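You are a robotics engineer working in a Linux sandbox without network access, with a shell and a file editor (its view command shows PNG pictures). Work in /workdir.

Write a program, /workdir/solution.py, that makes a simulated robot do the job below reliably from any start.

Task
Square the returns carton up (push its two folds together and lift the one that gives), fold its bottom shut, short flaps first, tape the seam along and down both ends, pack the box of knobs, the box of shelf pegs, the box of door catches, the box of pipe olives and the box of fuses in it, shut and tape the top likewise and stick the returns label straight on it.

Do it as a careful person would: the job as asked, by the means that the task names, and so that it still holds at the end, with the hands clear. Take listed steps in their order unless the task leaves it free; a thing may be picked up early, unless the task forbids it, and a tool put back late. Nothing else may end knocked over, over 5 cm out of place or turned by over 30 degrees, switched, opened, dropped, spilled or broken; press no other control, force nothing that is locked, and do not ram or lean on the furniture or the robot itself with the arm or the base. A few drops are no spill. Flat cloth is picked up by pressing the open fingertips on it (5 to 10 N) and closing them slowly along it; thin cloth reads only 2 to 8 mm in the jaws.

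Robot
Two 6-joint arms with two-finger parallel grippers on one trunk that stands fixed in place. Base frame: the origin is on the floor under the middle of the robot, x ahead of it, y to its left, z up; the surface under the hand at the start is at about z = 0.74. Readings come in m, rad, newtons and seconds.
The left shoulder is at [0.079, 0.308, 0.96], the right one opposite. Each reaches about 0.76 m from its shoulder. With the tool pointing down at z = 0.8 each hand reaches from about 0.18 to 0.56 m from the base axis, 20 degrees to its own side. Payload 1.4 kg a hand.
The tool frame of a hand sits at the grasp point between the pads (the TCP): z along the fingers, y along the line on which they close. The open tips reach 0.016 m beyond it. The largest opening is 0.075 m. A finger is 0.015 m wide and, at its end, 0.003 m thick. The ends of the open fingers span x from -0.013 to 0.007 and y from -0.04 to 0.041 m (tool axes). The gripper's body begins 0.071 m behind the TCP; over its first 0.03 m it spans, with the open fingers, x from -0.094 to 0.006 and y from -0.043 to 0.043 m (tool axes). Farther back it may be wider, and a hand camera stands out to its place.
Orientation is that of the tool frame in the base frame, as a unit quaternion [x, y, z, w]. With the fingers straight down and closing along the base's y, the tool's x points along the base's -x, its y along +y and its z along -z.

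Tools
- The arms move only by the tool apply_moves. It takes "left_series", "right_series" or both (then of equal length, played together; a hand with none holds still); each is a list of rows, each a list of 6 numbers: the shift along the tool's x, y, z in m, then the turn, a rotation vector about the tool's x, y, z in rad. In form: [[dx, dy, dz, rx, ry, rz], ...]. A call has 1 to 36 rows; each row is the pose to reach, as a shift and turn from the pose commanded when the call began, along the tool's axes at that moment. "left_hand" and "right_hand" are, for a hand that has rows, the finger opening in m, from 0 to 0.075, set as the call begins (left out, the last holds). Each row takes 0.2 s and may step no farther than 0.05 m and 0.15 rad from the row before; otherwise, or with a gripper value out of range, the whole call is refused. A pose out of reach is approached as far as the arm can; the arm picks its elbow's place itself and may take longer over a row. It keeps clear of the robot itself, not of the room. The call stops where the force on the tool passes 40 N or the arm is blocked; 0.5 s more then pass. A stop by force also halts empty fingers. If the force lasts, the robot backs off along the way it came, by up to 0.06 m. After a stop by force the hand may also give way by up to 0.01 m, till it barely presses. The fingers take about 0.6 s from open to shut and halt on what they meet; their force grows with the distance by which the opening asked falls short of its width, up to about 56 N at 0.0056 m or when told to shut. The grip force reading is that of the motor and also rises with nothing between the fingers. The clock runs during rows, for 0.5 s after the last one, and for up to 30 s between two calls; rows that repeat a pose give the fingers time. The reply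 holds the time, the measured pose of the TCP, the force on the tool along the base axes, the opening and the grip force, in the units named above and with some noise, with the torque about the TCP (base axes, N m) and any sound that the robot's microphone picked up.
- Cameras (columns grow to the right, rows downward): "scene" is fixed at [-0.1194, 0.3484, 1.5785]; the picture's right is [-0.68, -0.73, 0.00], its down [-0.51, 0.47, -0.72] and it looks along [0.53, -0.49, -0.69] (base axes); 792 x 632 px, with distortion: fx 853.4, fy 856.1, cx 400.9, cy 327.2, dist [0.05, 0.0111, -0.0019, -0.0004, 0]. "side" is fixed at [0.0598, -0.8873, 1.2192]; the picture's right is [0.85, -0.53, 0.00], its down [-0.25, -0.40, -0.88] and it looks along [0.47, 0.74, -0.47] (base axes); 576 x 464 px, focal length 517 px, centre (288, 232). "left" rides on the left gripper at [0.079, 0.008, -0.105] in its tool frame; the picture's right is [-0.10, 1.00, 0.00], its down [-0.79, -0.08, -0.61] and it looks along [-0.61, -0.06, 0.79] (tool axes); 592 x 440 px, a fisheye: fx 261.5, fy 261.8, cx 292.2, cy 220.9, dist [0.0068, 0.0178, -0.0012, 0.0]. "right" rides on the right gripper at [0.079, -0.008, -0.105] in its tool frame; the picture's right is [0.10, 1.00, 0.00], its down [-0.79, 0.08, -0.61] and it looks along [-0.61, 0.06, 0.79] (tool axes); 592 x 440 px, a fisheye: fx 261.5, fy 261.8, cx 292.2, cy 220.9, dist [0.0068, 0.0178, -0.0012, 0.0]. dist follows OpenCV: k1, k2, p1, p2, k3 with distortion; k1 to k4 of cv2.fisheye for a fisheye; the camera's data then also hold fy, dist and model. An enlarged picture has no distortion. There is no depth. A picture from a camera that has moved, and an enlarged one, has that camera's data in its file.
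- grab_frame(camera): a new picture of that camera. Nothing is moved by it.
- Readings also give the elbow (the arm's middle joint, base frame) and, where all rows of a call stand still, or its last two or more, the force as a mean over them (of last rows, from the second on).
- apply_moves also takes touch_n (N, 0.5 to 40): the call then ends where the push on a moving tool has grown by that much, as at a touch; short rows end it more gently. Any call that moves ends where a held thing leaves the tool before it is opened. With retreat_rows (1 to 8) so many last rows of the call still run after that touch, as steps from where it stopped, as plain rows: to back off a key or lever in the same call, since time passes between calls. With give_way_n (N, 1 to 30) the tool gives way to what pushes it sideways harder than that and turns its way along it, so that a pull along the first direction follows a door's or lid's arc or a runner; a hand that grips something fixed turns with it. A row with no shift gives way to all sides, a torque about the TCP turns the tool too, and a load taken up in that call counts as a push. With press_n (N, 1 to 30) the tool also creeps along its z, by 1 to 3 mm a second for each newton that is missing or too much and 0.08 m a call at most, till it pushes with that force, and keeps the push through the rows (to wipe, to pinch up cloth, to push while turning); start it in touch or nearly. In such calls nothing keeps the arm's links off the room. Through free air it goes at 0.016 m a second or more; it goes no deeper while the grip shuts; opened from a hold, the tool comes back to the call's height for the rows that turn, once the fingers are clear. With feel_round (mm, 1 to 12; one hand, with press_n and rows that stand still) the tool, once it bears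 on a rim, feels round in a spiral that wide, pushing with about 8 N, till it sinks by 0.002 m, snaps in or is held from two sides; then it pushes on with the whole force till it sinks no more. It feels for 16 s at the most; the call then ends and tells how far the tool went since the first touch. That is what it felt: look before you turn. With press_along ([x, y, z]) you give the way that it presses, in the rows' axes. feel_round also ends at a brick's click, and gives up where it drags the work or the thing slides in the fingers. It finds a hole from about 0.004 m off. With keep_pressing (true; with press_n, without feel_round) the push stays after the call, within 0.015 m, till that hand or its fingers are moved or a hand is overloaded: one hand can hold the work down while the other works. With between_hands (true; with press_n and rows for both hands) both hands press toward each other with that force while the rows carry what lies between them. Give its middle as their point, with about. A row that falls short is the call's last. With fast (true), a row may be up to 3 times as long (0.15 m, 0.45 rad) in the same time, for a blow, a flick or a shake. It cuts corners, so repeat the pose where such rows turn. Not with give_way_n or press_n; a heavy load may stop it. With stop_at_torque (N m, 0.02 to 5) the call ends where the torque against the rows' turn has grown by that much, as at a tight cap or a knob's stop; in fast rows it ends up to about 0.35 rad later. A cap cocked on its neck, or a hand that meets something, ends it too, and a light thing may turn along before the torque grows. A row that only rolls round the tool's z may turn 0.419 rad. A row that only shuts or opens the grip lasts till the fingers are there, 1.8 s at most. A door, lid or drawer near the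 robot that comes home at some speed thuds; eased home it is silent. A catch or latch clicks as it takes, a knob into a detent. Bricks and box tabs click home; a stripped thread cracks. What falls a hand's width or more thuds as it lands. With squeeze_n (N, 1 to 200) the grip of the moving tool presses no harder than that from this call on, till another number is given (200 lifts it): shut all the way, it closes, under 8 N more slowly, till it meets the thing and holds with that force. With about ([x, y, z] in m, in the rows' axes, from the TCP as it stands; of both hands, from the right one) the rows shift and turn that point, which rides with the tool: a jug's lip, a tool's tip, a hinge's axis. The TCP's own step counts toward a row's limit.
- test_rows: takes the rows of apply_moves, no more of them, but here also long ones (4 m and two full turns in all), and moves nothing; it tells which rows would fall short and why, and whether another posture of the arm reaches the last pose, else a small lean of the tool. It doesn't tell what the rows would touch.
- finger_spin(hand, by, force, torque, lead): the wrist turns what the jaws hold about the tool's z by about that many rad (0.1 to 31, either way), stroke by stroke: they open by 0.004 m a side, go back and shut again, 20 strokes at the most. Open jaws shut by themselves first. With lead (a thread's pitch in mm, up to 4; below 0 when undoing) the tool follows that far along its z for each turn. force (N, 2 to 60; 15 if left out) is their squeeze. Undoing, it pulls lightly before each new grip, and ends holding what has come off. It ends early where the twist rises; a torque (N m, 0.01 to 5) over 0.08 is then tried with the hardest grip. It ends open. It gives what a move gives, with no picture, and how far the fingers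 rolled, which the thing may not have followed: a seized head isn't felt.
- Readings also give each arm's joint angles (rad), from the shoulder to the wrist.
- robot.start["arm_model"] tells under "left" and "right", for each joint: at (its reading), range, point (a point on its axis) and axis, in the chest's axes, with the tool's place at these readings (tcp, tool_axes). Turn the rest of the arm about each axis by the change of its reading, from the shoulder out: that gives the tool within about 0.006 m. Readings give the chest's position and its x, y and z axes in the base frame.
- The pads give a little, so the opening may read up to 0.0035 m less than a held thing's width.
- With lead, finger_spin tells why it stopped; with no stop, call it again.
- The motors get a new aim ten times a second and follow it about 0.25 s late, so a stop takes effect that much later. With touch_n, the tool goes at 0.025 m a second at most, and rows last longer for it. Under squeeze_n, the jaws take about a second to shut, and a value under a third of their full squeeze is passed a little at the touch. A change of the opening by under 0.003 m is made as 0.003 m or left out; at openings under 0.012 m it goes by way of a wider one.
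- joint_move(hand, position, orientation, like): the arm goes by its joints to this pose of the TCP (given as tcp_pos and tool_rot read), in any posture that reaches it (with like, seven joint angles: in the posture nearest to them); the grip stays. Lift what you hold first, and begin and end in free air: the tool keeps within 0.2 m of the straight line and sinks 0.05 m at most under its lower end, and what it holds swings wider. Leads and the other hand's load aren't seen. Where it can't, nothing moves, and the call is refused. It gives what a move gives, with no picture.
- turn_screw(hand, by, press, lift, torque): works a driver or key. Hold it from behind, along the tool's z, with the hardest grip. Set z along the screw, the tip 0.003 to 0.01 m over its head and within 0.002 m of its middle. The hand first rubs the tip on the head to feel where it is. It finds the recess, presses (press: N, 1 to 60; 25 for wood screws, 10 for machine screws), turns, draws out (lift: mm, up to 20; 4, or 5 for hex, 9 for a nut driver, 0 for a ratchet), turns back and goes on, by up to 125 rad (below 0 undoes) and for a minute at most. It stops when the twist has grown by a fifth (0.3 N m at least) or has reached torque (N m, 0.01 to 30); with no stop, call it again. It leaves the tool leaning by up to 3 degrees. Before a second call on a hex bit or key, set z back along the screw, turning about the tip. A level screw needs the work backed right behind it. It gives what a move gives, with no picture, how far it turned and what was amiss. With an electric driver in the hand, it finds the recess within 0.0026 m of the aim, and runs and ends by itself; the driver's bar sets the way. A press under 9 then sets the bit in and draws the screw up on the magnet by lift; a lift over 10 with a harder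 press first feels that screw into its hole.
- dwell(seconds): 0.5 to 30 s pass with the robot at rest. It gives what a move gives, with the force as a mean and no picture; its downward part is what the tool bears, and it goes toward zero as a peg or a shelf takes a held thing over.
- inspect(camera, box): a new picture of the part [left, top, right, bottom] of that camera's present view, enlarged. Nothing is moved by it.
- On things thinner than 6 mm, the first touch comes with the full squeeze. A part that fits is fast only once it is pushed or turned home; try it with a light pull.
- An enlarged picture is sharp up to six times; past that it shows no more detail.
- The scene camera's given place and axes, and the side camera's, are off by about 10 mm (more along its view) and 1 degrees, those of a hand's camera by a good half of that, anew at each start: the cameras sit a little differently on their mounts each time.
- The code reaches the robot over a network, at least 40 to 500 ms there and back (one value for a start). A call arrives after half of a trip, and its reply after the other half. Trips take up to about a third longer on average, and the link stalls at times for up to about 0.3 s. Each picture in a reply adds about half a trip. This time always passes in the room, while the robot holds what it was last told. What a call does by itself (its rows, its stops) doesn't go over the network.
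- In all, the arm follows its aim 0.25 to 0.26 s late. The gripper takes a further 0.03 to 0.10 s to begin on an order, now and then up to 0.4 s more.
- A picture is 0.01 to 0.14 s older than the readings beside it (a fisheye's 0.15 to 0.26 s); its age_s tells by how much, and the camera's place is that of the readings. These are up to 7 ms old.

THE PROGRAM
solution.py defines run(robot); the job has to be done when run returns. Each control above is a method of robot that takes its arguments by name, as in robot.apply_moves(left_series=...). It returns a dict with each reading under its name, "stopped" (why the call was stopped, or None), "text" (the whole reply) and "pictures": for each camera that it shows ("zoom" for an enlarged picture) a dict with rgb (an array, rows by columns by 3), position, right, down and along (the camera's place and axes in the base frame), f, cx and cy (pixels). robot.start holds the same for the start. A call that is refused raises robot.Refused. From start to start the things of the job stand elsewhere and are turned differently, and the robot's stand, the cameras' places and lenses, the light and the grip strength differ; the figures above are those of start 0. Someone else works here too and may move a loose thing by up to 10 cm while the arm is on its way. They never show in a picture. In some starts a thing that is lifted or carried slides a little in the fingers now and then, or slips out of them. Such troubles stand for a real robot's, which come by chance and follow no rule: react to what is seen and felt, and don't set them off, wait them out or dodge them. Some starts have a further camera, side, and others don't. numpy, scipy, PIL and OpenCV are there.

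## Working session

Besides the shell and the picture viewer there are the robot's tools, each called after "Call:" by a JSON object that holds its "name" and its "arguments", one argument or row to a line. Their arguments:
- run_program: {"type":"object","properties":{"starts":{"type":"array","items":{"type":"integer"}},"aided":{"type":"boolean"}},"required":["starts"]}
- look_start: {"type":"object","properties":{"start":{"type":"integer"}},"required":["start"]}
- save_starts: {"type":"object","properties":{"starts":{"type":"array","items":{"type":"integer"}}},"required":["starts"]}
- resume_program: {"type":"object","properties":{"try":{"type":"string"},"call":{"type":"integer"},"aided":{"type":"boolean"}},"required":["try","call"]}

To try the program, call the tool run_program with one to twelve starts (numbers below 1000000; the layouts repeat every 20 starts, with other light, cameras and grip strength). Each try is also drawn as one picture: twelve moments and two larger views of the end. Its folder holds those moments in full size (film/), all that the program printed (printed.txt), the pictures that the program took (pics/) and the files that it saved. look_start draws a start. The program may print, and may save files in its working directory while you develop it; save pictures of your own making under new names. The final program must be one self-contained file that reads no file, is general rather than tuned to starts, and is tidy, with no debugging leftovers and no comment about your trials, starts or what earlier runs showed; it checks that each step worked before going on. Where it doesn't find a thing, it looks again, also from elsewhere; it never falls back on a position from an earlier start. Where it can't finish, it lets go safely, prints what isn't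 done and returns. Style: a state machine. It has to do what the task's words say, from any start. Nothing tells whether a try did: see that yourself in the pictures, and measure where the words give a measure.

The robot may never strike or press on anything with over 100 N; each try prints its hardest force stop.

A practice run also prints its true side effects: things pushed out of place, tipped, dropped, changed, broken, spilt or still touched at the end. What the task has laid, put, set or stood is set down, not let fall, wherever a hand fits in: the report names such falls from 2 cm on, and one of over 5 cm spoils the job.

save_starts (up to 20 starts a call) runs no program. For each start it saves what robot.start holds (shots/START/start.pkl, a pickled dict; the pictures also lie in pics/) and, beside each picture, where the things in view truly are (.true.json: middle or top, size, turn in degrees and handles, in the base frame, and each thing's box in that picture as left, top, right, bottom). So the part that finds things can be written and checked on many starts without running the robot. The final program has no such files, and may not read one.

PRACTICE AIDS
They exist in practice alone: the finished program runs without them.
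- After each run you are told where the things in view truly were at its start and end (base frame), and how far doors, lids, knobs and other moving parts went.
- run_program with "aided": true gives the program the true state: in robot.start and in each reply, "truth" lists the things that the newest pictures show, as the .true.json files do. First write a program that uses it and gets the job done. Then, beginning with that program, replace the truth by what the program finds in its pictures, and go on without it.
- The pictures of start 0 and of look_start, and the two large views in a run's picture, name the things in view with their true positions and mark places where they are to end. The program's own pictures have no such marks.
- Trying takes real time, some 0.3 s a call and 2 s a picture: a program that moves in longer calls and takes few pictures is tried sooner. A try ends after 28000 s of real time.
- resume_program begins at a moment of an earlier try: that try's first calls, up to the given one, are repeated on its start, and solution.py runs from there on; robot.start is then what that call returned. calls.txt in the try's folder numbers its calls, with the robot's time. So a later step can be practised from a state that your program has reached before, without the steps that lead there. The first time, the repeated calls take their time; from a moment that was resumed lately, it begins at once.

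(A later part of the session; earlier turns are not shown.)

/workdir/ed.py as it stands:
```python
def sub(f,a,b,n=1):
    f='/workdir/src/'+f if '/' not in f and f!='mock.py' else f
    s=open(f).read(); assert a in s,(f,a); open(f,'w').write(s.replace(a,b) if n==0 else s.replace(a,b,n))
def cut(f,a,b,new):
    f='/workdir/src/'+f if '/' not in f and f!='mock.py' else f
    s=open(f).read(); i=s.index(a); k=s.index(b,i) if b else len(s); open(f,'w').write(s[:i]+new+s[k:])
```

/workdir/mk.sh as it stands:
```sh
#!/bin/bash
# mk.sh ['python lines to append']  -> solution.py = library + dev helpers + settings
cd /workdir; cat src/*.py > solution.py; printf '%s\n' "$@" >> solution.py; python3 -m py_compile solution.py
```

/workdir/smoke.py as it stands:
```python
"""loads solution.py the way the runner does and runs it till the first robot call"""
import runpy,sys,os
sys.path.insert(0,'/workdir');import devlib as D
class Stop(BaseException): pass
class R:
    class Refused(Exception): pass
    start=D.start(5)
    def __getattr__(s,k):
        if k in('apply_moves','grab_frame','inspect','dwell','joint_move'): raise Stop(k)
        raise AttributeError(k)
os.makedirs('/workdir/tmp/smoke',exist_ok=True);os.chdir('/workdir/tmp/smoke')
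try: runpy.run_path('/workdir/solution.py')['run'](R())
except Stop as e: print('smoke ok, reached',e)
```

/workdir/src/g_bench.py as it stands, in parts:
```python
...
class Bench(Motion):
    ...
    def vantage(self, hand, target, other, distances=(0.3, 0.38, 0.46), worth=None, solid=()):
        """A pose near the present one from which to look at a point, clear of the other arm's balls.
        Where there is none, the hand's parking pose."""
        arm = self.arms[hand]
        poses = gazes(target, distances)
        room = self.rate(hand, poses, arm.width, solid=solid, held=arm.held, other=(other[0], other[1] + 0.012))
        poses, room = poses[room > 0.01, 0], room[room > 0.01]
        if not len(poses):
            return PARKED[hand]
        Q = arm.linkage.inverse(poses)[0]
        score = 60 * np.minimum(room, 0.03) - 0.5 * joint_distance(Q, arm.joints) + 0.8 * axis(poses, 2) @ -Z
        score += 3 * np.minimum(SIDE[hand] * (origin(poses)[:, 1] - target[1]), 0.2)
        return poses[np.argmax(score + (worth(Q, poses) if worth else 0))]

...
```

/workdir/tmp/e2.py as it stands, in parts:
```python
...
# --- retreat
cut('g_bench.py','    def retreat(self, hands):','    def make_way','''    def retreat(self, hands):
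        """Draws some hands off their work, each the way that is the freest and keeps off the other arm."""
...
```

```bash
cd /workdir && cat > tmp/e.py <<'EOF'
from ed import *
sub('g_bench.py',"other=(other[0], other[1] + 0.012))","other=other and (other[0], other[1] + 0.012))")
EOF
./py tmp/e.py && cat src/h_survey.py && cat src/m_job.py && cat src/z_dev.py
```

```text
# ----------------------------------------------------------------------------
# The survey: the flat carton shows the arms' errors, then everything else is found.
# ----------------------------------------------------------------------------
GUN, LABEL = "tape gun", "label"
WORK_AREA, TABLE_WIDTH = ((0.1, 0.9), (-1.1, 0.6)), 1.18


def rise(profile):
    return np.correlate(np.pad(profile, 8, "edge"), np.sign(np.arange(-8, 9)), "valid")


class Surveying(Bench):
    def survey(self):
        self.room = {**FIXTURES, "unseen": [block(pose((0.7, 0, TABLE)), 1.1, 3, 0.2), block(pose((0.9, 0, 1)), 0.56, 3, 0.6)]}
        views = [self.find_flat_carton()]
        views += self.calibrate()
        views += self.overview(vec(0.58, 0.05, TABLE), vec(0.52, -0.56, TABLE))
        views += self.overview(vec(0.38, 0.16, TABLE), vec(0.42, -0.64, TABLE))
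        views += [self.eyes.take(name) for name in self.eyes.fixed]
        for view in views[-len(self.eyes.fixed):]:
            if not self.learn_from(view) and view.camera == "scene" and len(Outline(view, self.carton).uv) > 60:
                raise Moved("the carton has moved")
        self.dump(views)  # DEV
        self.eyes.pin()
        del self.room["unseen"]
        self.eyes.balance([self.eyes.aligned(view) for view in views])
        self.find_table(views)
        self.find_things(views)

    def find_flat_carton(self):
        for attempt in range(2):
            view = self.eyes.take("scene")
            fits = []
            for guess in search([view], flat_carton(0.45, -0.25, -SHUT), 0.26, rad(np.arange(-49, 50, 3.5))):
                self.eyes.expect(guess, carton_doubt(0.03, 0.04, 0.003, dict.fromkeys(range(4), 0.01)))
                fits.append((self.eyes.fit([view], starts=(24, 4, 1)), guess))
            fit, guess = max(fits, key=lambda pair: pair[0].evidence)
            self.show("flat", [view], fit)  # DEV
            if fit.share > 0.65 and fit.count > 50:
                self.eyes.believe(fit)
                return view
            self.travel(PARKED)
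        raise Trouble("the carton isn't seen")

    def learn_from(self, view, least=0.62):
        fit = self.eyes.fit([view], starts=(100, 10, 1))
        self.show("learn", [view], fit)  # DEV
        good = fit.count > 45 and fit.share > least
        if good:
            self.eyes.believe(fit)
        return good

    def calibrate(self):
        """Looks at the carton from the postures that tell most of the arms' errors."""
        views, learnt = [], dict.fromkeys(HANDS, 0)
        for turn in range(9):
            goals = {}
            for hand in HANDS[::1 if turn % 2 else -1]:
                target = origin(self.carton.T) + 0.05 * SIDE[hand] * Y
                other = self.swept(OTHER[hand], goals[OTHER[hand]], OPEN) if goals else None
                goals[hand] = self.vantage(hand, target, other, (0.27, 0.35, 0.43), lambda Q, T: (
                    (0.5 if turn else 0.05) * self.eyes.gains(hand, Q)
                    + 20 * np.minimum(SIDE[hand] * (origin(T)[:, 1] - target[1]) - 0.02, 0)))
            self.travel(goals)
            self.robot.dwell(seconds=0.5)
            for hand in HANDS:
                views.append(self.eyes.take(hand))
                learnt[hand] += self.learn_from(views[-1], 0.62 if learnt[hand] > 1 else 0.74)
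            if min(learnt.values()) >= 5:
                return views
        raise Trouble("the hands' cameras don't make out the carton")

    def overview(self, *targets):
        """A view of a point from each hand."""
        left = self.vantage("left", targets[0], None, (0.34, 0.42), downward)
        right = self.vantage("right", targets[1], self.swept("left", left, OPEN), (0.34, 0.42), downward)
        self.travel({"left": left, "right": right})
        views = [self.eyes.take(hand) for hand in HANDS]
        for view in views:
            self.learn_from(view)
        return views

    def find_table(self, views):
        """Finds the table's front edge and its ends, and the card that stands on it."""
        P = ground(*WORK_AREA, TABLE, 0.005)
        xs, ys = P[:, 0, 0], P[0, :, 1]
        wood = mosaic(views, P, WOOD)
        middle = origin(self.carton.T)
        front = xs[np.argmax(rise(wood[:, np.abs(ys - middle[1]) < 0.45].mean(1)) * (xs < middle[0] - 0.02))]
        rises = rise(np.percentile(wood[(xs > front + 0.02) & (xs < front + 0.35)], 75, axis=0))
        left = ys[np.argmax((np.interp(ys - TABLE_WIDTH, ys, rises) - rises) * (ys > middle[1] + 0.35))]
        self.table = (front, 0.9), (left - TABLE_WIDTH, left)
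        parts, count = ndimage.label((mosaic(views, P, WHITE) > 0.55) & (P[..., 0] > middle[0] + 0.1)
                                     & (np.abs(P[..., 1] - middle[1]) < 0.4))
        card = parts == 1 + np.argmax(np.bincount(parts.ravel(), minlength=2)[1:])
        wide = np.flatnonzero(card.sum(0) > 2)
        if len(wide) > 20:
            x, y = xs[card[:, wide].argmax(0)], ys[wide]
            half = len(y) // 3
            slope = np.median((x[half:] - x[:-half]) / (y[half:] - y[:-half]))
            y = y[np.abs(x - slope * y - np.median(x - slope * y)) < 0.02][[0, -1]].mean(), np.median(x - slope * y)
            foot = lying(y[1] + slope * y[0], y[0], TABLE, -math.atan(slope))
            self.room["card"] = [block(foot @ pose(R=rot(Y, rad(12))) @ pose((0.1, 0, 0.16)), 0.2, 0.46, 0.36)]
            note("card", origin(foot).round(3), deg(-math.atan(slope)).round())  # DEV
        note("table", np.round(self.table, 3).tolist())  # DEV

    def find_things(self, views):
        middle, doubtful = origin(self.carton.T), []
        (front, back), (right, left) = self.table
        wanted = [(GUN, Gun(), (right, middle[1] - 0.1)), (LABEL, Label(), (middle[1] + 0.2, left))]
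        for name, thing, across in wanted + [(name, Box(name), (middle[1], left)) for name in BOXES]:
            found, merit = self.eyes.locate([thing], views, (front, back), across, self.blocks((*FIXTURES, "carton")))
            self.show("locate " + name, views, self.eyes.last)  # DEV
            self.things[name] = thing.placed(shifted(thing.T, vec(middle[0], np.mean(across), 0)))
            if found:
                self.enter(name, found)
            if merit < SURE:
                doubtful.append(name)
        for name in doubtful:
            self.find(name)

    def enter(self, name, thing):
        if name == LABEL and axis(thing.T, 0)[0] < 0:
            thing = thing.placed(thing.T @ pose(R=rot(Z, math.pi)))
        super().enter(name, thing)


# ----------------------------------------------------------------------------
# The job.
# ----------------------------------------------------------------------------
class State(enum.IntEnum):
    (SURVEY, CLEAR, SQUARE, STAND, BOTTOM_SHORT, BOTTOM_LONG, BOTTOM_TAPE, TURN, PACK,
     TOP_SHORT, TOP_LONG, TOP_TAPE, STOW, PEEL, LAY, PRESS, DONE) = range(17)


AIMS = ("find the things", "make room for the carton", "square the carton up", "stand it on end",
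        "fold the bottom's short flaps", "fold the bottom's long flaps", "tape the bottom", "turn the carton over",
        "pack the boxes", "fold the top's short flaps", "fold the top's long flaps", "tape the top",
        "put the tape gun back", "peel the label off", "lay it on the carton", "press it on")
TRIES = 6


class Job(Labelling):
    """Each state's step returns the state to go to, or None for the next one. A step that meets trouble is
    backed out of and tried again from what is seen then."""

    def __init__(self, robot):
        super().__init__(robot)
        self.mishaps = Trouble, robot.Refused, ValueError, LookupError
        self.state = State.SURVEY
        self.tries = dict.fromkeys(State, 0)
        self.packed, self.taped = {}, None
        self.label_is, self.label_plan = "fed", None

    @property
    def site(self):
        return self.top_site if self.state >= State.TURN else self.bottom_site

    def steps(self):
        return {State.SURVEY: self.survey, State.CLEAR: self.clear, State.SQUARE: self.square, State.STAND: self.stand,
                State.BOTTOM_SHORT: self.fold_short, State.BOTTOM_LONG: self.fold_long, State.BOTTOM_TAPE: self.seal,
                State.TURN: self.turn, State.PACK: self.pack_next,
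                State.TOP_SHORT: self.fold_short, State.TOP_LONG: self.fold_long, State.TOP_TAPE: self.seal,
                State.STOW: self.stow_gun, State.PEEL: self.peel_label, State.LAY: self.lay_label, State.PRESS: self.press_label}

    def run(self):
        troubled = False
        while self.state is not State.DONE:
            if self.checkpoint(): return  # DEV
            try:
                self.state = self.fall_back() if troubled else self.steps()[self.state]() or State(self.state + 1)
                troubled = False
            except self.mishaps as trouble:
                print(f"While trying to {AIMS[self.state]}: {trouble}.")
                note("!!! TROUBLE", self.state.name, trouble, *([] if isinstance(trouble, Trouble) else [__import__("traceback").format_exc()]))  # DEV
                self.tries[self.state] += 1
                self.back_off()
                if self.tries[self.state] >= TRIES:
                    return self.give_up()
                troubled = True
        self.checkpoint()  # DEV
        print("The carton is packed, taped and labelled.")

    def fall_back(self):
        """Looks at the carton after some trouble, and gives the state that suits it."""
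        self.set_down()
        if self.state is not State.SURVEY:
            self.eyes.loosen(carton_doubt(0.008, 0.06, 0.04, dict.fromkeys(range(4), 0.1)))
            self.stand_back()
            self.watch(sure=0.8)
        if self.state in (State.SQUARE, State.STAND) and not self.on_end() and self.carton.corner < rad(78):
            return State.CLEAR if self.carton.corner < rad(45) else State.SQUARE
        if self.state in (State.STAND, State.BOTTOM_SHORT, State.BOTTOM_LONG):
            return max(self.state, State.BOTTOM_SHORT) if self.on_end() else State.STAND
        if self.state >= State.PEEL:
            return {"fed": State.PEEL, "held": State.LAY, "laid": State.PRESS}[self.label_is]
        return self.state

    def clear(self):
        self.bottom_site, self.top_site = self.choose_site(BOTTOM_SITES, 0.16), self.choose_site(TOP_SITES, 0.1)
        self.make_room(self.keep_out(), open_carton(self.top_site))

    def seal(self):
        if self.taped is not self.state:
            self.tape()
        if not self.check_tape():
            self.taped = None
            if self.tries[self.state] < 2:
                raise Trouble("the tape has gaps")
            print("The tape may still have gaps.")

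    def turn(self):
        if self.least(LONG) > 70:
            self.eyes.expect(self.carton.folded(range(4), SHUT).upended(), carton_doubt(0.003, 0.015))
        if not self.on_end():
            self.turn_over()
        if not self.on_end():
            raise Trouble("the carton isn't upright")

    def pack_next(self):
        waiting = [name for name in BOXES if name not in self.packed]
        if waiting:
            self.centre()
            if not self.over_carton(waiting[0]) and self.out_of_reach(waiting[0]):
                self.draw_off(waiting[0])
            self.pack(waiting[0])
            if waiting[0] not in self.packed:
                raise Trouble(f"the {waiting[0]} isn't in the carton")
            self.tries[self.state] = 0
            return State.PACK

    def back_off(self):
        """Takes the load off both hands and sets down what they hold."""
        for step in (self.ease_off, self.set_down):
            try:
                step()
            except self.mishaps as trouble:
                note("!!! in recovery", step.__name__, trouble)  # DEV
                print(f"While backing off: {trouble}.")

    def give_up(self):
        with contextlib.suppress(*self.mishaps):
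            self.travel(PARKED)
        print("Not done:", "; ".join(AIMS[self.state:]) + ".")

    def ease_off(self):
        self.move({hand: arm.now for hand, arm in self.arms.items()})
        empty = [hand for hand in HANDS if hand not in self.holding and not (hand == "left" and self.label_is == "held")]
        self.grip({hand: max(self.arms[hand].width, 0.03) for hand in empty if self.arms[hand].width > 0.0009} or {"left": self.arms["left"].width})
        self.retreat([hand for hand, arm in self.arms.items() if gaps_of(arm.balls(), self.blocks()) < 0.02])

    def set_down(self):
        """Puts back what is still between the fingers, and looks for what isn't."""
        for hand, (name, grip, width) in list(self.holding.items()):
            arm = self.arms[hand]
            self.grip({hand: 0}, hold=5)
            if arm.width > 0.012:
                self.holding[hand] = name, grip, arm.width
                self.put(hand, self.things[name].T, min(OPEN, width + 0.028))
            else:
                del self.holding[hand]
                arm.let_go()
                self.things[name] = self.things[name].placed(level(arm.now @ inv(grip), origin(self.things[name].T)[2]))
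                self.find(name)


def run(robot):
    Job(robot).run()


# ---- development only -------------------------------------------------------
np.set_printoptions(suppress=True, linewidth=200)
def dev_start():
    m = re.search(r"start(\d+)", os.getcwd()); return int(m.group(1)) if m else -1
def plain(o):
    if isinstance(o, enum.Enum): return ("@enum", o.name)
    if isinstance(o, dict): return ("@dict", [(plain(k), plain(v)) for k, v in o.items()])
    if isinstance(o, (list, tuple)): return ("@list" if isinstance(o, list) else "@tuple", [plain(v) for v in o])
    if globals().get(type(o).__name__) is type(o) and type(o).__name__ != "Rotation":
        return ("@obj", type(o).__name__, {k: plain(v) for k, v in o.__dict__.items() if k not in ("robot", "mishaps", "motion", "tone", "rgb", "views_seen", "reply", "last", "truth") and not (k == "arms" and isinstance(o, Eyes))})
    return o
def unplain(o):
    if not isinstance(o, tuple): return o
    if o[0] == "@enum": return State[o[1].replace("LABEL", "PEEL")]
    if o[0] == "@dict": return {unplain(k): unplain(v) for k, v in o[1]}
    if o[0] == "@obj":
        x = object.__new__(globals()[o[1]]); x.__dict__.update({k: unplain(v) for k, v in o[2].items()}); return x
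    return (list if o[0] == "@list" else tuple)(unplain(v) for v in o[1])
def dev_truth(self):
    T = getattr(self.eyes, "truth", {})
    c = T.get("returns carton")
    if not c: return ""
    return f" TRUE {c['centre']} yaw {c['yaw']} tilt {c['tilt']} " + " ".join("".join(w[0] for w in n.split()[2:]) + f"={t['now']:.0f}" for n, t in T.items() if "now" in t and "carton" in n and abs(t["now"]) > 3)
def show(self, label, views, fit):
    if fit is None: return note(f"  see {label}: nothing")
    t = fit.thing
    s = f"  see {label} [{self.calls()}] {'+'.join(v.camera[:2] for v in views)} share {fit.share:.2f} m {fit.merit:.2f} n {fit.count} " + "/".join(f"{(m > 0.3).mean():.2f}" if len(m) else "-" for m in fit.met)
    if isinstance(t, Carton):
        s += f" p {origin(t.T).round(3)} wall {origin(t.wall(3)).round(3)} yaw {deg(yaw_of(axis(t.T, 0))):.1f} up {axis(t.T, 2)[2]:.2f} corner {deg(t.corner):.0f} flaps {[round(deg(t.flaps[1, k])) for k in range(4)]}" + ("" if label in ("learn", "flat") else dev_truth(self))
    else:
        s += f" p {at(t.T, GUN_MIDDLE if isinstance(t, Gun) else NOWHERE).round(3)} yaw {deg(yaw_of(axis(t.T, 0))):.1f}"
        for n, k in getattr(self.eyes, "truth", {}).items():
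            if n.split()[-1] in label.split() and "carton" not in n: s += f" TRUE {k.get('centre')} {k.get('yaw')} {k.get('tilt')}"
    note(s)
    os.makedirs("see", exist_ok=True)
    name = f"see/{self.calls():04d}_{len(os.listdir('see')):03d}_{label.split(' shown')[0].replace(' ', '_')}"
    shown = [v for v in views if True][-4:] if len(views) != len(fit.cameras) else views
    ims = []
    for v in views[:16]:
        match = [T for T in fit.cameras if gap(T, v.T)[0] < 0.06 and gap(T, v.T)[1] < 0.25]
        if not match: continue
        T0, v.T = v.T, min(match, key=lambda T: gap(T, v.T)[0] + gap(T, v.T)[1])
        im = v.rgb.copy(); O = Outline(v, t, self.screens("carton") if isinstance(t, Carton) else (), spacing=6)
        for p, k in zip(O.uv, O.met()): cv2.circle(im, tuple((p * 16).astype(int)), 18, (0, 255, 0) if k > 0.3 else (255, 0, 255), -1, cv2.LINE_AA, 4)
        v.T = T0
        ims.append(cv2.resize(im, (528, 420), interpolation=cv2.INTER_AREA))
    if ims: cv2.imwrite(name + ".jpg", np.hstack(ims[:4])[:, :, ::-1])
    if len(views) <= 4:
        with open(name + ".pkl", "wb") as f:
            pickle.dump({"job": plain(self), "views": plain(views), "fit": plain(t), "images": [cv2.imencode(".jpg", v.rgb, [cv2.IMWRITE_JPEG_QUALITY, 97, cv2.IMWRITE_JPEG_SAMPLING_FACTOR, cv2.IMWRITE_JPEG_SAMPLING_FACTOR_444])[1] for v in views]}, f)
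def checkpoint(self):
    t = getattr(self, "reply", self.robot.start)["time_s"]
    note(f"=== {self.state.name} call {self.calls()} t={t:.1f} real {time.time() - T_REAL:.0f}")
    with open(f"cp_{self.calls():04d}_{self.state.name}.pkl", "wb") as f: pickle.dump({"t": t, "call": self.calls(), "job": plain(self)}, f)
    return self.state.name in STOP
def dump(self, views):
    with open("survey.pkl", "wb") as f:
        pickle.dump({"job": plain(self), "views": plain(views), "images": [cv2.imencode(".jpg", v.rgb, [cv2.IMWRITE_JPEG_QUALITY, 97, cv2.IMWRITE_JPEG_SAMPLING_FACTOR, cv2.IMWRITE_JPEG_SAMPLING_FACTOR_444])[1] for v in views]}, f)
    if DUMP_ONLY: raise SystemExit
Job.show, Job.checkpoint, Job.dump = show, checkpoint, dump
T_REAL = time.time()
def revive(data, robot):
    job = unplain(data); job.robot = robot; job.__dict__.setdefault("taped", None); job.mishaps = Trouble, robot.Refused, ValueError, LookupError; job.eyes.motion, job.eyes.arms = job, job.arms
    return job
def run(robot):
    import traceback
    robot.no_side = dev_start() // 20 % 2 == 1 and NO_SIDE
    job = None
    if robot.start["time_s"] > 0:
        found = []
        for f in glob.glob(f"/workdir/runs/{RESUME}*_start{dev_start()}/cp_*.pkl"):
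            call = int(os.path.basename(f).split("_")[1])
            try: t = [float(l.split()[1]) for l in open(os.path.dirname(f) + "/calls.txt") if l.split()[0] == str(call)]
            except OSError: continue
            if t and abs(t[0] - robot.start["time_s"]) < 2.5: found.append(f)
        f = max(found); d = pickle.load(open(f, "rb"))
        job = revive(d["job"], robot); job.base = d["call"]; job.tries = dict.fromkeys(State, 0); note("resumed", f)
    else: job = Job(robot)
    try: (EXPERIMENT or Job.run)(job)
    except SystemExit: pass
    except Exception: note("!!! CRASH", traceback.format_exc()); raise
STOP, NO_SIDE, EXPERIMENT, RESUME, DUMP_ONLY = (), True, None, "", False
```

```bash
cd /workdir && (python3 -m pyflakes --version; python3 -m pylint --version; python3 -m mypy --version) 2>&1 | head; cat tmp/sv.py; cat mock.py | head -150
```

```text
python3.13: No module named pyflakes
python3.13: No module named pylint
python3.13: No module named mypy
"""offline survey: ./py tmp/sv.py START..."""
from rv import *
import devlib as D
GUNT={41:(.608,-.713,17),42:(.567,-.556,16),43:(.486,-.644,13),46:(.627,-.639,29),48:(.547,-.571,-13),51:(.374,-.509,0),52:(.575,-.752,19),54:(.549,-.666,10),55:(.437,-.638,11),58:(.549,-.616,10)}
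LEFT=[.33,.23,.31,.33,.28,.32,.27,.39,.29,.37,.32,.42,.22,.37,.28,.32,.32,.40,.33,.32]
def load(s,side=True):
    d=pickle.load(open(rundir('060',s)+'/survey.pkl','rb'));job=revive(d['job'],R0());views=unplain(d['views'])
    for v,im in zip(views,d['images']):
        v.rgb=cv2.imdecode(im,1);v.tone=np.log(cv2.GaussianBlur(v.rgb.astype(np.float32),(0,0),0.7)+8)@TONES
    job.eyes.pin();job.room.pop('unseen')
    views=[job.eyes.aligned(v) for v in views if side or v.camera!='side']
    return job,views
def truth(s):
    T=D.truth(s%20);out={n:(*T['box of '+n]['centre'][:2],T['box of '+n]['yaw']) for n in BOXES}
    out[LABEL]=(*T['returns label']['centre'][:2],T['returns label']['yaw']+90);out[GUN]=GUNT[s];return out
if __name__=='__main__':
  import rv
  rv.note=lambda *a:None
  for s in map(int,sys.argv[1:]):
    t0=time.time();job,views=load(s,s%2==0);T=truth(s);res={}
    def show(label,views,fit): res[label.split(' ',1)[1]]=fit
    job.show=show;job.find=lambda n:None
    job.eyes.casts={};job.eyes.balance(views);job.find_table(views);job.find_things(views)
    o=f"{s} t{time.time()-t0:.0f} front {job.table[0][0]:.2f} L{job.table[1][1]-LEFT[s%20]:+.2f} W{job.table[1][1]-job.table[1][0]:.2f} card {'card' in job.room:d}"
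    for n,f in res.items():
        if f is None: o+=f" | {n[:4]} NONE";continue
        p=at(f.thing.T,GUN_MIDDLE if n==GUN else NOWHERE);e=(p[:2]-T[n][:2])*1000
        o+=f" | {n[:4]} {f.merit:.2f} {e[0]:.0f},{e[1]:.0f},{deg(wrap(yaw_of(axis(f.thing.T,0))-rad(T[n][2]),f.thing.period)):.0f}"
    print(o,flush=True)
"""Planning dry run with fake vision: python3 mock.py START... (uses src/)"""
import sys,os,glob,time,traceback
sys.path.insert(0,'/workdir')
import devlib as D
exec(''.join(open(f).read() for f in sorted(glob.glob('/workdir/src/*.py'))))
LEFT=[.33,.23,.31,.33,.28,.32,.27,.39,.29,.37,.32,.42,.22,.37,.28,.32,.32,.40,.33,.32]
class Refused(Exception): pass
class Robot:
    Refused=Refused
    def __init__(s,i): s.start=D.start(i);s._n=1;s.t=0;s.pics=0
    def test_rows(s,**k): return {}
    def dwell(s,seconds): s.t+=seconds
    def apply_moves(s,**k):
        n=max(len(k.get(h+'_series',[])) for h in HANDS);assert 0<n<=36;s._n+=1;s.t+=0.2*n+0.8
        for h in HANDS:
            if h+'_hand' in k:
                w=k[h+'_hand'];assert 0<=w<=0.075;s.job.arms[h].width=w if w>0 else s.job.between
        return {'stopped':None,'time_s':s.t}
class Mock(Job):
    between=0.0004
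    def read(s,r):
        s.reply=r
        for a in s.arms.values():
            a.readings=(a.meant+a.linkage.give*a.sent)/(1+a.linkage.give)
            spare=np.minimum(a.meant-JOINT_LOW,JOINT_HIGH-a.meant).min()
            if spare<0.0: note('!!! limit',a.hand,a.meant.round(2))
        s.heard+=['snap','rip']
        return r
    def move(s,paths,*a,**k):
        for h,p in paths.items():
            P=p.poses if isinstance(p,Path) else np.reshape(p,(-1,4,4));m=s.arms[h].linkage.inverse(P)[1].min()
            if m<0.0: note('!!! REACH',h,round(m,2),traceback.extract_stack()[-2].name,traceback.extract_stack()[-2].lineno)
        return Job.move(s,paths,*a,**k)
    def trace(s,*a): pass
    def show(s,*a): pass
    def checkpoint(s):
        note(f'=== {s.state.name} t={s.robot.t:.0f} calls {s.robot._n} pics {s.robot.pics} cpu {time.time()-s.t0:.0f}');return s.state.name in STOP
    def survey(s):
        T=D.truth(s.i);c=T['returns carton'];R=rot(Z,rad(c['yaw']))@rot(X,SHUT)
        s.eyes.expect(Carton(pose(vec(*c['centre'][:2],0.7436)+R@heading(FLAT)*0.085,R),FLAT),np.zeros(15))
        g=GUNS[s.i];front=g['table'][0][0];left=LEFT[s.i]
        s.table=(front,0.9),(left-1.18,left)
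        s.room['card']=g['card'] or [block(lying(front+0.45,-0.38,TABLE,0)@pose(R=rot(Y,rad(12)))@pose((0.1,0,0.16)),0.2,0.46,0.36)]
        for n in BOXES:
            t=T['box of '+n];s.enter(n,Box(n).placed(lying(*t['centre'],rad(t['yaw']))))
        t=T['returns label'];s.enter(LABEL,Label().placed(lying(*t['centre'],rad(t['yaw']+90))))
        s.enter(GUN,Gun().placed(g['gun']));s.robot.t+=45;s.robot.pics+=18
        rng=np.random.default_rng(s.i+int(os.environ.get('SEED',0))*100)
        for h in HANDS:
            C=arm_covariance(h)
            if 'SEED' in os.environ: E=pickle.load(open('/workdir/tmp/errors.pkl','rb'));s.eyes.errors[SPAN[h]]=rng.multivariate_normal(E.mean(0),1.7*np.cov(E.T));note('errors',h,(s.eyes.errors[SPAN[h]][[0,8,9,10]]*(1000,57,57,57)).round(1))
            else: s.eyes.errors[SPAN[h]]+=C[0]/C[0,0]*float(os.environ.get('SHIFT',0))
        s.eyes.correct_arms()
    def watch(s,hands=HANDS,sure=None): s.robot.pics+=3
    def confirm(s,n,h): s.robot.pics+=3;return True
    def grasp(s,hand,name,grip,*a,**k):
        s.between=np.abs(axis(grip,1))@(2*s.things[name].bounds()[0][1]);Job.grasp(s,hand,name,grip,*a,**k);s.between=0.0004
    def pinch(s,h): s.between=0.003;Job.pinch(s,h);s.between=0.0004
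    def check_packed(s,n): s.look_inside.__func__ and s.face('right',corners(s.things[n].placed(s.carton.T@s.packed[n]).blocks())[1::2],Z,0.97);s.robot.pics+=1
    def hanging(s): pass
    def give_up(s): print("gave up")
    def gauge_gun(s): s.robot.pics+=3
    def check_tape(s):
        for h,p,n in(('right',vec(0,0,LID),Z),('right',vec(END,0,0.03),X),('left',vec(-END,0,0.03),-X)): s.face(h,at(s.carton.T,p)[None],along(s.carton.T,n),0.7)
        return True
    def check_label(s,side): pass
    def gauge_label(s):
        s.face("right", at(s.label_place(s.label_plan[1]), vec((-0.03, 0.01, 0.05), 0, 0.06)), Z, 0.92);s.arms['left'].let_go()
        e=origin(s.arms['right'].goal@HAND_CAMERA)-origin(s.label_place(s.label_plan[1]));note('  label eye',norm(e).round(2),unit(e)[2].round(2));return pose()
    def back_off(s):
        tb=traceback.extract_tb(sys.exc_info()[2]);print(' > '.join(f.name for f in tb[1:]));pickle.dump(plain(s),open('fail.pkl','wb'))
        s.tries[s.state]=99
GUNS=pickle.load(open('/workdir/tmp/guns.pkl','rb'))
TRIES=4
def main():
    global STOP
    STOP=os.environ.get('STOP','').split()
    for i in map(int,sys.argv[1:]):
        os.makedirs(f'/workdir/tmp/mock/{i}',exist_ok=True);os.chdir(f'/workdir/tmp/mock/{i}');os.system('rm -f trace.txt')
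        r=Robot(i);j=Mock(r);r.job=j;j.i=i;j.t0=time.time();print(i,end=' ')
        try: j.run()
        except Exception: print(traceback.format_exc()[-600:])
        import resource;print('   mem',resource.getrusage(0).ru_maxrss//1000) if i%10==9 else 0;sys.stdout.flush()

def plot(j,extra=(),S=520):
    im=np.full((int(.75*S),int(1.0*S),3),255,np.uint8)
    def px(P): return np.stack([(0.45-P[...,1])*S,(0.85-P[...,0])*S],-1).round().astype(np.int32)
    def poly(b,c,fill=False):
        h=cv2.convexHull(px(corners([b])))
        cv2.fillConvexPoly(im,h,c) if fill else cv2.polylines(im,[h],True,c,1,cv2.LINE_AA)
    (f,_),(r,l)=j.table;poly(block(pose(((f+.9)/2,(r+l)/2,0)),.9-f,l-r,1),(225,240,250),True)
    for h in HANDS: cv2.circle(im,tuple(px(SHOULDER[h]).tolist()),int(.48*S),(170,170,170),1)
    col={'knobs':(160,0,130),'shelf pegs':(0,150,0),'door catches':(0,120,255),'pipe olives':(220,80,0),'fuses':(0,200,220)}
    for n,B in j.room.items():
        if n in FIXTURES: continue
        for b in B: poly(b,col.get(n,(80,80,80)),n in col)
    for b,c in extra: poly(b,c)
    cv2.putText(im,str(j.i),(5,20),0,.7,(0,0,0),2);return im
if __name__=='__main__': main()
```

```bash
cd /workdir && ./mk.sh 'STOP=("SQUARE",)' && ./py smoke.py
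```

```text
smoke ok, reached grab_frame
```

Call:
{"name": "run_program", "arguments": {
  "starts": [223],
  "aided": true
}}

```text
start 223: the program ran to its end; ended at 167 s after 113 calls; force stops 0; side effects: none; picture: runs/067_start223/film.png
truly, at the start (base frame, m): returns carton middle [0.408, -0.199, 0.742], turned -70.0 degrees; box of knobs middle [0.345, 0.019, 0.758], turned 7.0 degrees; returns carton inside top [0.367, -0.214, 0.828], turned -70.0 degrees; box of shelf pegs middle [0.455, 0.074, 0.755], turned 13.0 degrees; box of door catches middle [0.402, 0.175, 0.757], turned -140.0 degrees; box of pipe olives middle [0.479, 0.0, 0.756], turned 5.0 degrees; box of fuses middle [0.591, -0.034, 0.754], turned -157.0 degrees; returns label middle [0.589, 0.101, 0.815], turned -53.0 degrees; returns carton left bottom flap middle [0.312, -0.197, 0.749], turned to 0.0 degrees (shut 90.0, open 0.0); returns carton front bottom flap middle [0.32, -0.231, 0.742], turned to 0.0 degrees (shut 90.0, open 0.0); returns carton left wall middle [0.396, -0.166, 0.749], turned to 2.0 degrees (shut 90.0, open 0.0); returns carton back bottom flap middle [0.379, -0.391, 0.752], turned to 0.0 degrees (shut 90.0, open 0.0); returns carton back wall middle [0.467, -0.358, 0.752], turned to 178.0 degrees (shut 90.0, open 0.0); returns carton left top flap middle [0.481, -0.135, 0.749], turned to 0.0 degrees (shut 90.0, open 0.0); returns carton right bottom flap middle [0.395, -0.422, 0.745], turned to -0.0 degrees (shut 90.0, open 0.0); returns carton front top flap middle [0.497, -0.166, 0.742], turned to 0.0 degrees (shut 90.0, open 0.0)
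truly, at the end (base frame, m): returns carton middle [0.408, -0.199, 0.742], turned -70.0 degrees; box of knobs middle [0.325, 0.044, 0.758], turned 60.0 degrees; returns carton inside top [0.367, -0.214, 0.828], turned -70.0 degrees; box of shelf pegs middle [0.322, 0.22, 0.755], turned 58.0 degrees; box of door catches middle [0.402, 0.175, 0.757], turned -140.0 degrees; box of pipe olives middle [0.468, 0.099, 0.756], turned 0.0 degrees; box of fuses middle [0.505, 0.197, 0.754], turned 90.0 degrees; returns label middle [0.589, 0.101, 0.815], turned -53.0 degrees; label feeder middle [0.609, 0.117, 0.777], turned -53.0 degrees; red tape gun middle [0.486, -0.644, 0.769], turned 13.0 degrees; returns carton right bottom flap middle [0.395, -0.422, 0.745], turned to -0.0 degrees (shut 90.0, open 0.0); returns carton back bottom flap middle [0.379, -0.391, 0.752], turned to 0.0 degrees (shut 90.0, open 0.0); returns carton right wall middle [0.479, -0.391, 0.745], turned to 2.0 degrees (shut 90.0, open 0.0); returns carton back wall middle [0.467, -0.358, 0.752], turned to 178.0 degrees (shut 90.0, open 0.0); returns carton left top flap middle [0.481, -0.135, 0.749], turned to 0.0 degrees (shut 90.0, open 0.0); returns carton right top flap middle [0.564, -0.36, 0.745], turned to -0.0 degrees (shut 90.0, open 0.0)
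truly, parts that move: returns carton left bottom flap turns from 90 (shut) to 0 (open) degrees: 0 at the start, 0 to 0 on the way, 0 at the end; returns carton front bottom flap turns from 90 (shut) to 0 (open) degrees: 0 at the start, 0 to 0 on the way, 0 at the end; returns carton left wall turns from 90 (shut) to 0 (open) degrees: 2 at the start, 2 to 2 on the way, 2 at the end; returns carton back bottom flap turns from 90 (shut) to 0 (open) degrees: 0 at the start, 0 to 0 on the way, 0 at the end; returns carton back wall turns from 90 (shut) to 0 (open) degrees: 178 at the start, 178 to 178 on the way, 178 at the end; returns carton left top flap turns from 90 (shut) to 0 (open) degrees: 0 at the start, 0 to 0 on the way, 0 at the end; returns carton right bottom flap turns from 90 (shut) to 0 (open) degrees: -0 at the start, -0 to -0 on the way, -0 at the end; returns carton front top flap turns from 90 (shut) to 0 (open) degrees: 0 at the start, 0 to 0 on the way, 0 at the end
```

```bash
cd /workdir && ./mk.sh "TRIES=5" && ./py smoke.py && rm -rf bak/src_068 && cp -r src bak/src_068
```

```text
smoke ok, reached grab_frame
```

Call:
{"name": "run_program", "arguments": {
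  "starts": [223,224,245,228,250,231,254,238,237,226,247,233],
  "aided": true
}}

```text
start 223: the program ran to its end; ended at 1246 s after 817 calls; force stops 0; side effects: none; picture: runs/068_start223/film.png
truly, at the start (base frame, m): returns carton middle [0.408, -0.199, 0.742], turned -70.0 degrees; box of knobs middle [0.345, 0.019, 0.758], turned 7.0 degrees; returns carton inside top [0.367, -0.214, 0.828], turned -70.0 degrees; box of shelf pegs middle [0.455, 0.074, 0.755], turned 13.0 degrees; box of door catches middle [0.402, 0.175, 0.757], turned -140.0 degrees; box of pipe olives middle [0.479, 0.0, 0.756], turned 5.0 degrees; box of fuses middle [0.591, -0.034, 0.754], turned -157.0 degrees; returns label middle [0.589, 0.101, 0.815], turned -53.0 degrees; returns carton left bottom flap middle [0.312, -0.197, 0.749], turned to 0.0 degrees (shut 90.0, open 0.0); returns carton front bottom flap middle [0.32, -0.231, 0.742], turned to 0.0 degrees (shut 90.0, open 0.0); returns carton left wall middle [0.396, -0.166, 0.749], turned to 2.0 degrees (shut 90.0, open 0.0); returns carton back bottom flap middle [0.379, -0.391, 0.752], turned to 0.0 degrees (shut 90.0, open 0.0); returns carton back wall middle [0.467, -0.358, 0.752], turned to 178.0 degrees (shut 90.0, open 0.0); returns carton left top flap middle [0.481, -0.135, 0.749], turned to 0.0 degrees (shut 90.0, open 0.0); returns carton right bottom flap middle [0.395, -0.422, 0.745], turned to -0.0 degrees (shut 90.0, open 0.0); returns carton front top flap middle [0.497, -0.166, 0.742], turned to 0.0 degrees (shut 90.0, open 0.0)
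truly, at the end (base frame, m): returns carton middle [0.531, -0.095, 0.792], turned -52.0 degrees; box of knobs middle [0.504, -0.117, 0.765], turned -51.0 degrees; returns carton inside top [0.463, -0.148, 0.748], turned -52.0 degrees; box of shelf pegs middle [0.466, -0.148, 0.758], turned -53.0 degrees; box of door catches middle [0.422, -0.184, 0.764], turned 130.0 degrees; box of pipe olives middle [0.5, -0.128, 0.799], turned -47.0 degrees; box of fuses middle [0.426, -0.177, 0.795], turned 130.0 degrees; returns label middle [0.501, -0.119, 0.845], turned -142.0 degrees; returns carton back top flap middle [0.43, -0.177, 0.843], turned to 90.2 degrees (shut 90.0, open 0.0); returns carton right top flap middle [0.511, -0.212, 0.839], turned to 90.0 degrees (shut 90.0, open 0.0); returns carton front top flap middle [0.497, -0.121, 0.843], turned to 90.3 degrees (shut 90.0, open 0.0); returns carton back wall middle [0.396, -0.204, 0.792], turned to 90.9 degrees (shut 90.0, open 0.0); returns carton left top flap middle [0.415, -0.087, 0.839], turned to 90.0 degrees (shut 90.0, open 0.0); returns carton right wall middle [0.538, -0.245, 0.792], turned to 89.1 degrees (shut 90.0, open 0.0); returns carton back bottom flap middle [0.43, -0.177, 0.742], turned to 90.0 degrees (shut 90.0, open 0.0); returns carton right bottom flap middle [0.511, -0.212, 0.745], turned to 89.7 degrees (shut 90.0, open 0.0)
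truly, parts that move: returns carton left bottom flap turns from 90 (shut) to 0 (open) degrees: 0 at the start, -0.4 to 143.7 on the way, 89.7 at the end; returns carton front bottom flap turns from 90 (shut) to 0 (open) degrees: 0 at the start, -4.7 to 90.3 on the way, 90 at the end; returns carton left wall turns from 90 (shut) to 0 (open) degrees: 2 at the start, 2 to 135 on the way, 89.1 at the end; returns carton back bottom flap turns from 90 (shut) to 0 (open) degrees: 0 at the start, -6 to 90.3 on the way, 90 at the end; returns carton back wall turns from 90 (shut) to 0 (open) degrees: 178 at the start, 45 to 178 on the way, 90.9 at the end; returns carton left top flap turns from 90 (shut) to 0 (open) degrees: 0 at the start, -0.6 to 147.7 on the way, 90 at the end; returns carton right bottom flap turns from 90 (shut) to 0 (open) degrees: -0 at the start, -0 to 145.9 on the way, 89.7 at the end; returns carton front top flap turns from 90 (shut) to 0 (open) degrees: 0 at the start, -0.6 to 90.3 on the way, 90.3 at the end
The carton is packed, taped and labelled.

start 224: the program ran to its end; ended at 1334 s after 1073 calls; force stops 0; side effects: none; picture: runs/068_start224/film.png
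truly, at the start (base frame, m): returns carton middle [0.368, -0.28, 0.742], turned -73.0 degrees; box of knobs middle [0.381, -0.052, 0.758], turned -13.0 degrees; returns carton inside top [0.326, -0.292, 0.828], turned -73.0 degrees; box of shelf pegs middle [0.601, 0.164, 0.755], turned -20.0 degrees; box of door catches middle [0.299, 0.156, 0.757], turned 100.0 degrees; box of pipe olives middle [0.398, 0.032, 0.756], turned 162.0 degrees; box of fuses middle [0.561, -0.117, 0.754], turned -141.0 degrees; returns label middle [0.53, 0.055, 0.815], turned -90.0 degrees; returns carton left bottom flap middle [0.272, -0.272, 0.749], turned to 0.0 degrees (shut 90.0, open 0.0); returns carton left wall middle [0.358, -0.246, 0.749], turned to 2.0 degrees (shut 90.0, open 0.0); returns carton front bottom flap middle [0.278, -0.306, 0.742], turned to 0.0 degrees (shut 90.0, open 0.0); returns carton left top flap middle [0.444, -0.22, 0.749], turned to 0.0 degrees (shut 90.0, open 0.0); returns carton front top flap middle [0.458, -0.253, 0.742], turned to 0.0 degrees (shut 90.0, open 0.0); returns carton back bottom flap middle [0.327, -0.469, 0.752], turned to 0.0 degrees (shut 90.0, open 0.0); returns carton back wall middle [0.417, -0.442, 0.752], turned to 178.0 degrees (shut 90.0, open 0.0); returns carton right bottom flap middle [0.341, -0.502, 0.745], turned to -0.0 degrees (shut 90.0, open 0.0)
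truly, at the end (base frame, m): returns carton middle [0.54, -0.096, 0.792], turned -55.0 degrees; box of knobs middle [0.51, -0.121, 0.765], turned 123.0 degrees; returns carton inside top [0.468, -0.145, 0.748], turned -55.0 degrees; box of shelf pegs middle [0.47, -0.147, 0.76], turned 127.0 degrees; box of door catches middle [0.423, -0.179, 0.764], turned 126.0 degrees; box of pipe olives middle [0.503, -0.122, 0.799], turned -55.0 degrees; box of fuses middle [0.43, -0.174, 0.795], turned 125.0 degrees; returns label middle [0.506, -0.117, 0.845], turned -144.0 degrees; returns carton back top flap middle [0.435, -0.173, 0.843], turned to 90.4 degrees (shut 90.0, open 0.0); returns carton right top flap middle [0.514, -0.212, 0.834], turned to 97.4 degrees (shut 90.0, open 0.0); returns carton front top flap middle [0.504, -0.12, 0.843], turned to 90.4 degrees (shut 90.0, open 0.0); returns carton left wall middle [0.4, -0.047, 0.792], turned to 88.6 degrees (shut 90.0, open 0.0); returns carton left top flap middle [0.425, -0.082, 0.837], turned to 93.5 degrees (shut 90.0, open 0.0); returns carton back wall middle [0.399, -0.198, 0.792], turned to 91.4 degrees (shut 90.0, open 0.0); returns carton right wall middle [0.539, -0.247, 0.792], turned to 88.6 degrees (shut 90.0, open 0.0); label feeder middle [0.556, 0.055, 0.777], turned -90.0 degrees
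truly, parts that move: returns carton left bottom flap turns from 90 (shut) to 0 (open) degrees: 0 at the start, 0 to 148.9 on the way, 89.7 at the end; returns carton left wall turns from 90 (shut) to 0 (open) degrees: 2 at the start, 2 to 135 on the way, 88.6 at the end; returns carton front bottom flap turns from 90 (shut) to 0 (open) degrees: 0 at the start, -4.6 to 90.3 on the way, 90 at the end; returns carton left top flap turns from 90 (shut) to 0 (open) degrees: 0 at the start, 0 to 157.5 on the way, 93.5 at the end; returns carton front top flap turns from 90 (shut) to 0 (open) degrees: 0 at the start, -0.5 to 90.4 on the way, 90.4 at the end; returns carton back bottom flap turns from 90 (shut) to 0 (open) degrees: 0 at the start, -3.3 to 90.3 on the way, 90 at the end; returns carton back wall turns from 90 (shut) to 0 (open) degrees: 178 at the start, 45 to 178 on the way, 91.4 at the end; returns carton right bottom flap turns from 90 (shut) to 0 (open) degrees: -0 at the start, -1 to 150.7 on the way, 89.7 at the end
While trying to make room for the carton: the left hand doesn't get down round the fuses.
While trying to tape the top: stopped in row 5 (right hand): the held thing left the tool.
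While trying to tape the top: stopped in row 4 (right hand): the held thing left the tool.
While trying to tape the top: stopped in row 4 (right hand): the held thing left the tool.
While trying to tape the top: left hand out of reach, approached as far as the arm can.
The carton is packed, taped and labelled.

start 245: the program ran to its end; ended at 1018 s after 907 calls; force stops 0; side effects: none; picture: runs/068_start245/film.png
truly, at the start (base frame, m): returns carton middle [0.425, -0.195, 0.742], turned -90.0 degrees; box of knobs middle [0.269, 0.078, 0.758], turned -95.0 degrees; returns carton inside top [0.38, -0.195, 0.828], turned -90.0 degrees; box of shelf pegs middle [0.381, 0.075, 0.755], turned -163.0 degrees; box of door catches middle [0.388, 0.18, 0.757], turned 10.0 degrees; box of pipe olives middle [0.635, -0.014, 0.756], turned 130.0 degrees; box of fuses middle [0.55, -0.007, 0.754], turned 2.0 degrees; returns label middle [0.53, 0.105, 0.815], turned -90.0 degrees; returns carton left bottom flap middle [0.335, -0.16, 0.749], turned to 0.0 degrees (shut 90.0, open 0.0); returns carton front bottom flap middle [0.331, -0.195, 0.742], turned to 0.0 degrees (shut 90.0, open 0.0); returns carton left wall middle [0.425, -0.16, 0.749], turned to 2.0 degrees (shut 90.0, open 0.0); returns carton back bottom flap middle [0.331, -0.365, 0.752], turned to 0.0 degrees (shut 90.0, open 0.0); returns carton right bottom flap middle [0.335, -0.4, 0.745], turned to -0.0 degrees (shut 90.0, open 0.0); returns carton back wall middle [0.425, -0.365, 0.752], turned to 178.0 degrees (shut 90.0, open 0.0); returns carton left top flap middle [0.515, -0.16, 0.749], turned to 0.0 degrees (shut 90.0, open 0.0); returns carton front top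 flap middle [0.519, -0.195, 0.742], turned to 0.0 degrees (shut 90.0, open 0.0)
truly, at the end (base frame, m): returns carton middle [0.534, -0.101, 0.792], turned -51.0 degrees; box of knobs middle [0.511, -0.12, 0.765], turned 128.0 degrees; returns carton inside top [0.466, -0.156, 0.748], turned -51.0 degrees; box of shelf pegs middle [0.469, -0.156, 0.76], turned 133.0 degrees; box of door catches middle [0.421, -0.186, 0.764], turned -51.0 degrees; box of pipe olives middle [0.504, -0.129, 0.799], turned -51.0 degrees; box of fuses middle [0.43, -0.185, 0.795], turned -51.0 degrees; returns label middle [0.5, -0.128, 0.845], turned -141.0 degrees; returns carton back top flap middle [0.433, -0.184, 0.843], turned to 90.4 degrees (shut 90.0, open 0.0); returns carton right top flap middle [0.516, -0.218, 0.836], turned to 94.1 degrees (shut 90.0, open 0.0); returns carton front top flap middle [0.5, -0.128, 0.843], turned to 90.4 degrees (shut 90.0, open 0.0); returns carton left top flap middle [0.418, -0.095, 0.838], turned to 91.9 degrees (shut 90.0, open 0.0); returns carton back wall middle [0.399, -0.211, 0.792], turned to 90.6 degrees (shut 90.0, open 0.0); returns carton right wall middle [0.543, -0.251, 0.792], turned to 89.4 degrees (shut 90.0, open 0.0); returns carton back bottom flap middle [0.433, -0.184, 0.742], turned to 90.0 degrees (shut 90.0, open 0.0); returns carton left wall middle [0.39, -0.061, 0.792], turned to 89.4 degrees (shut 90.0, open 0.0)
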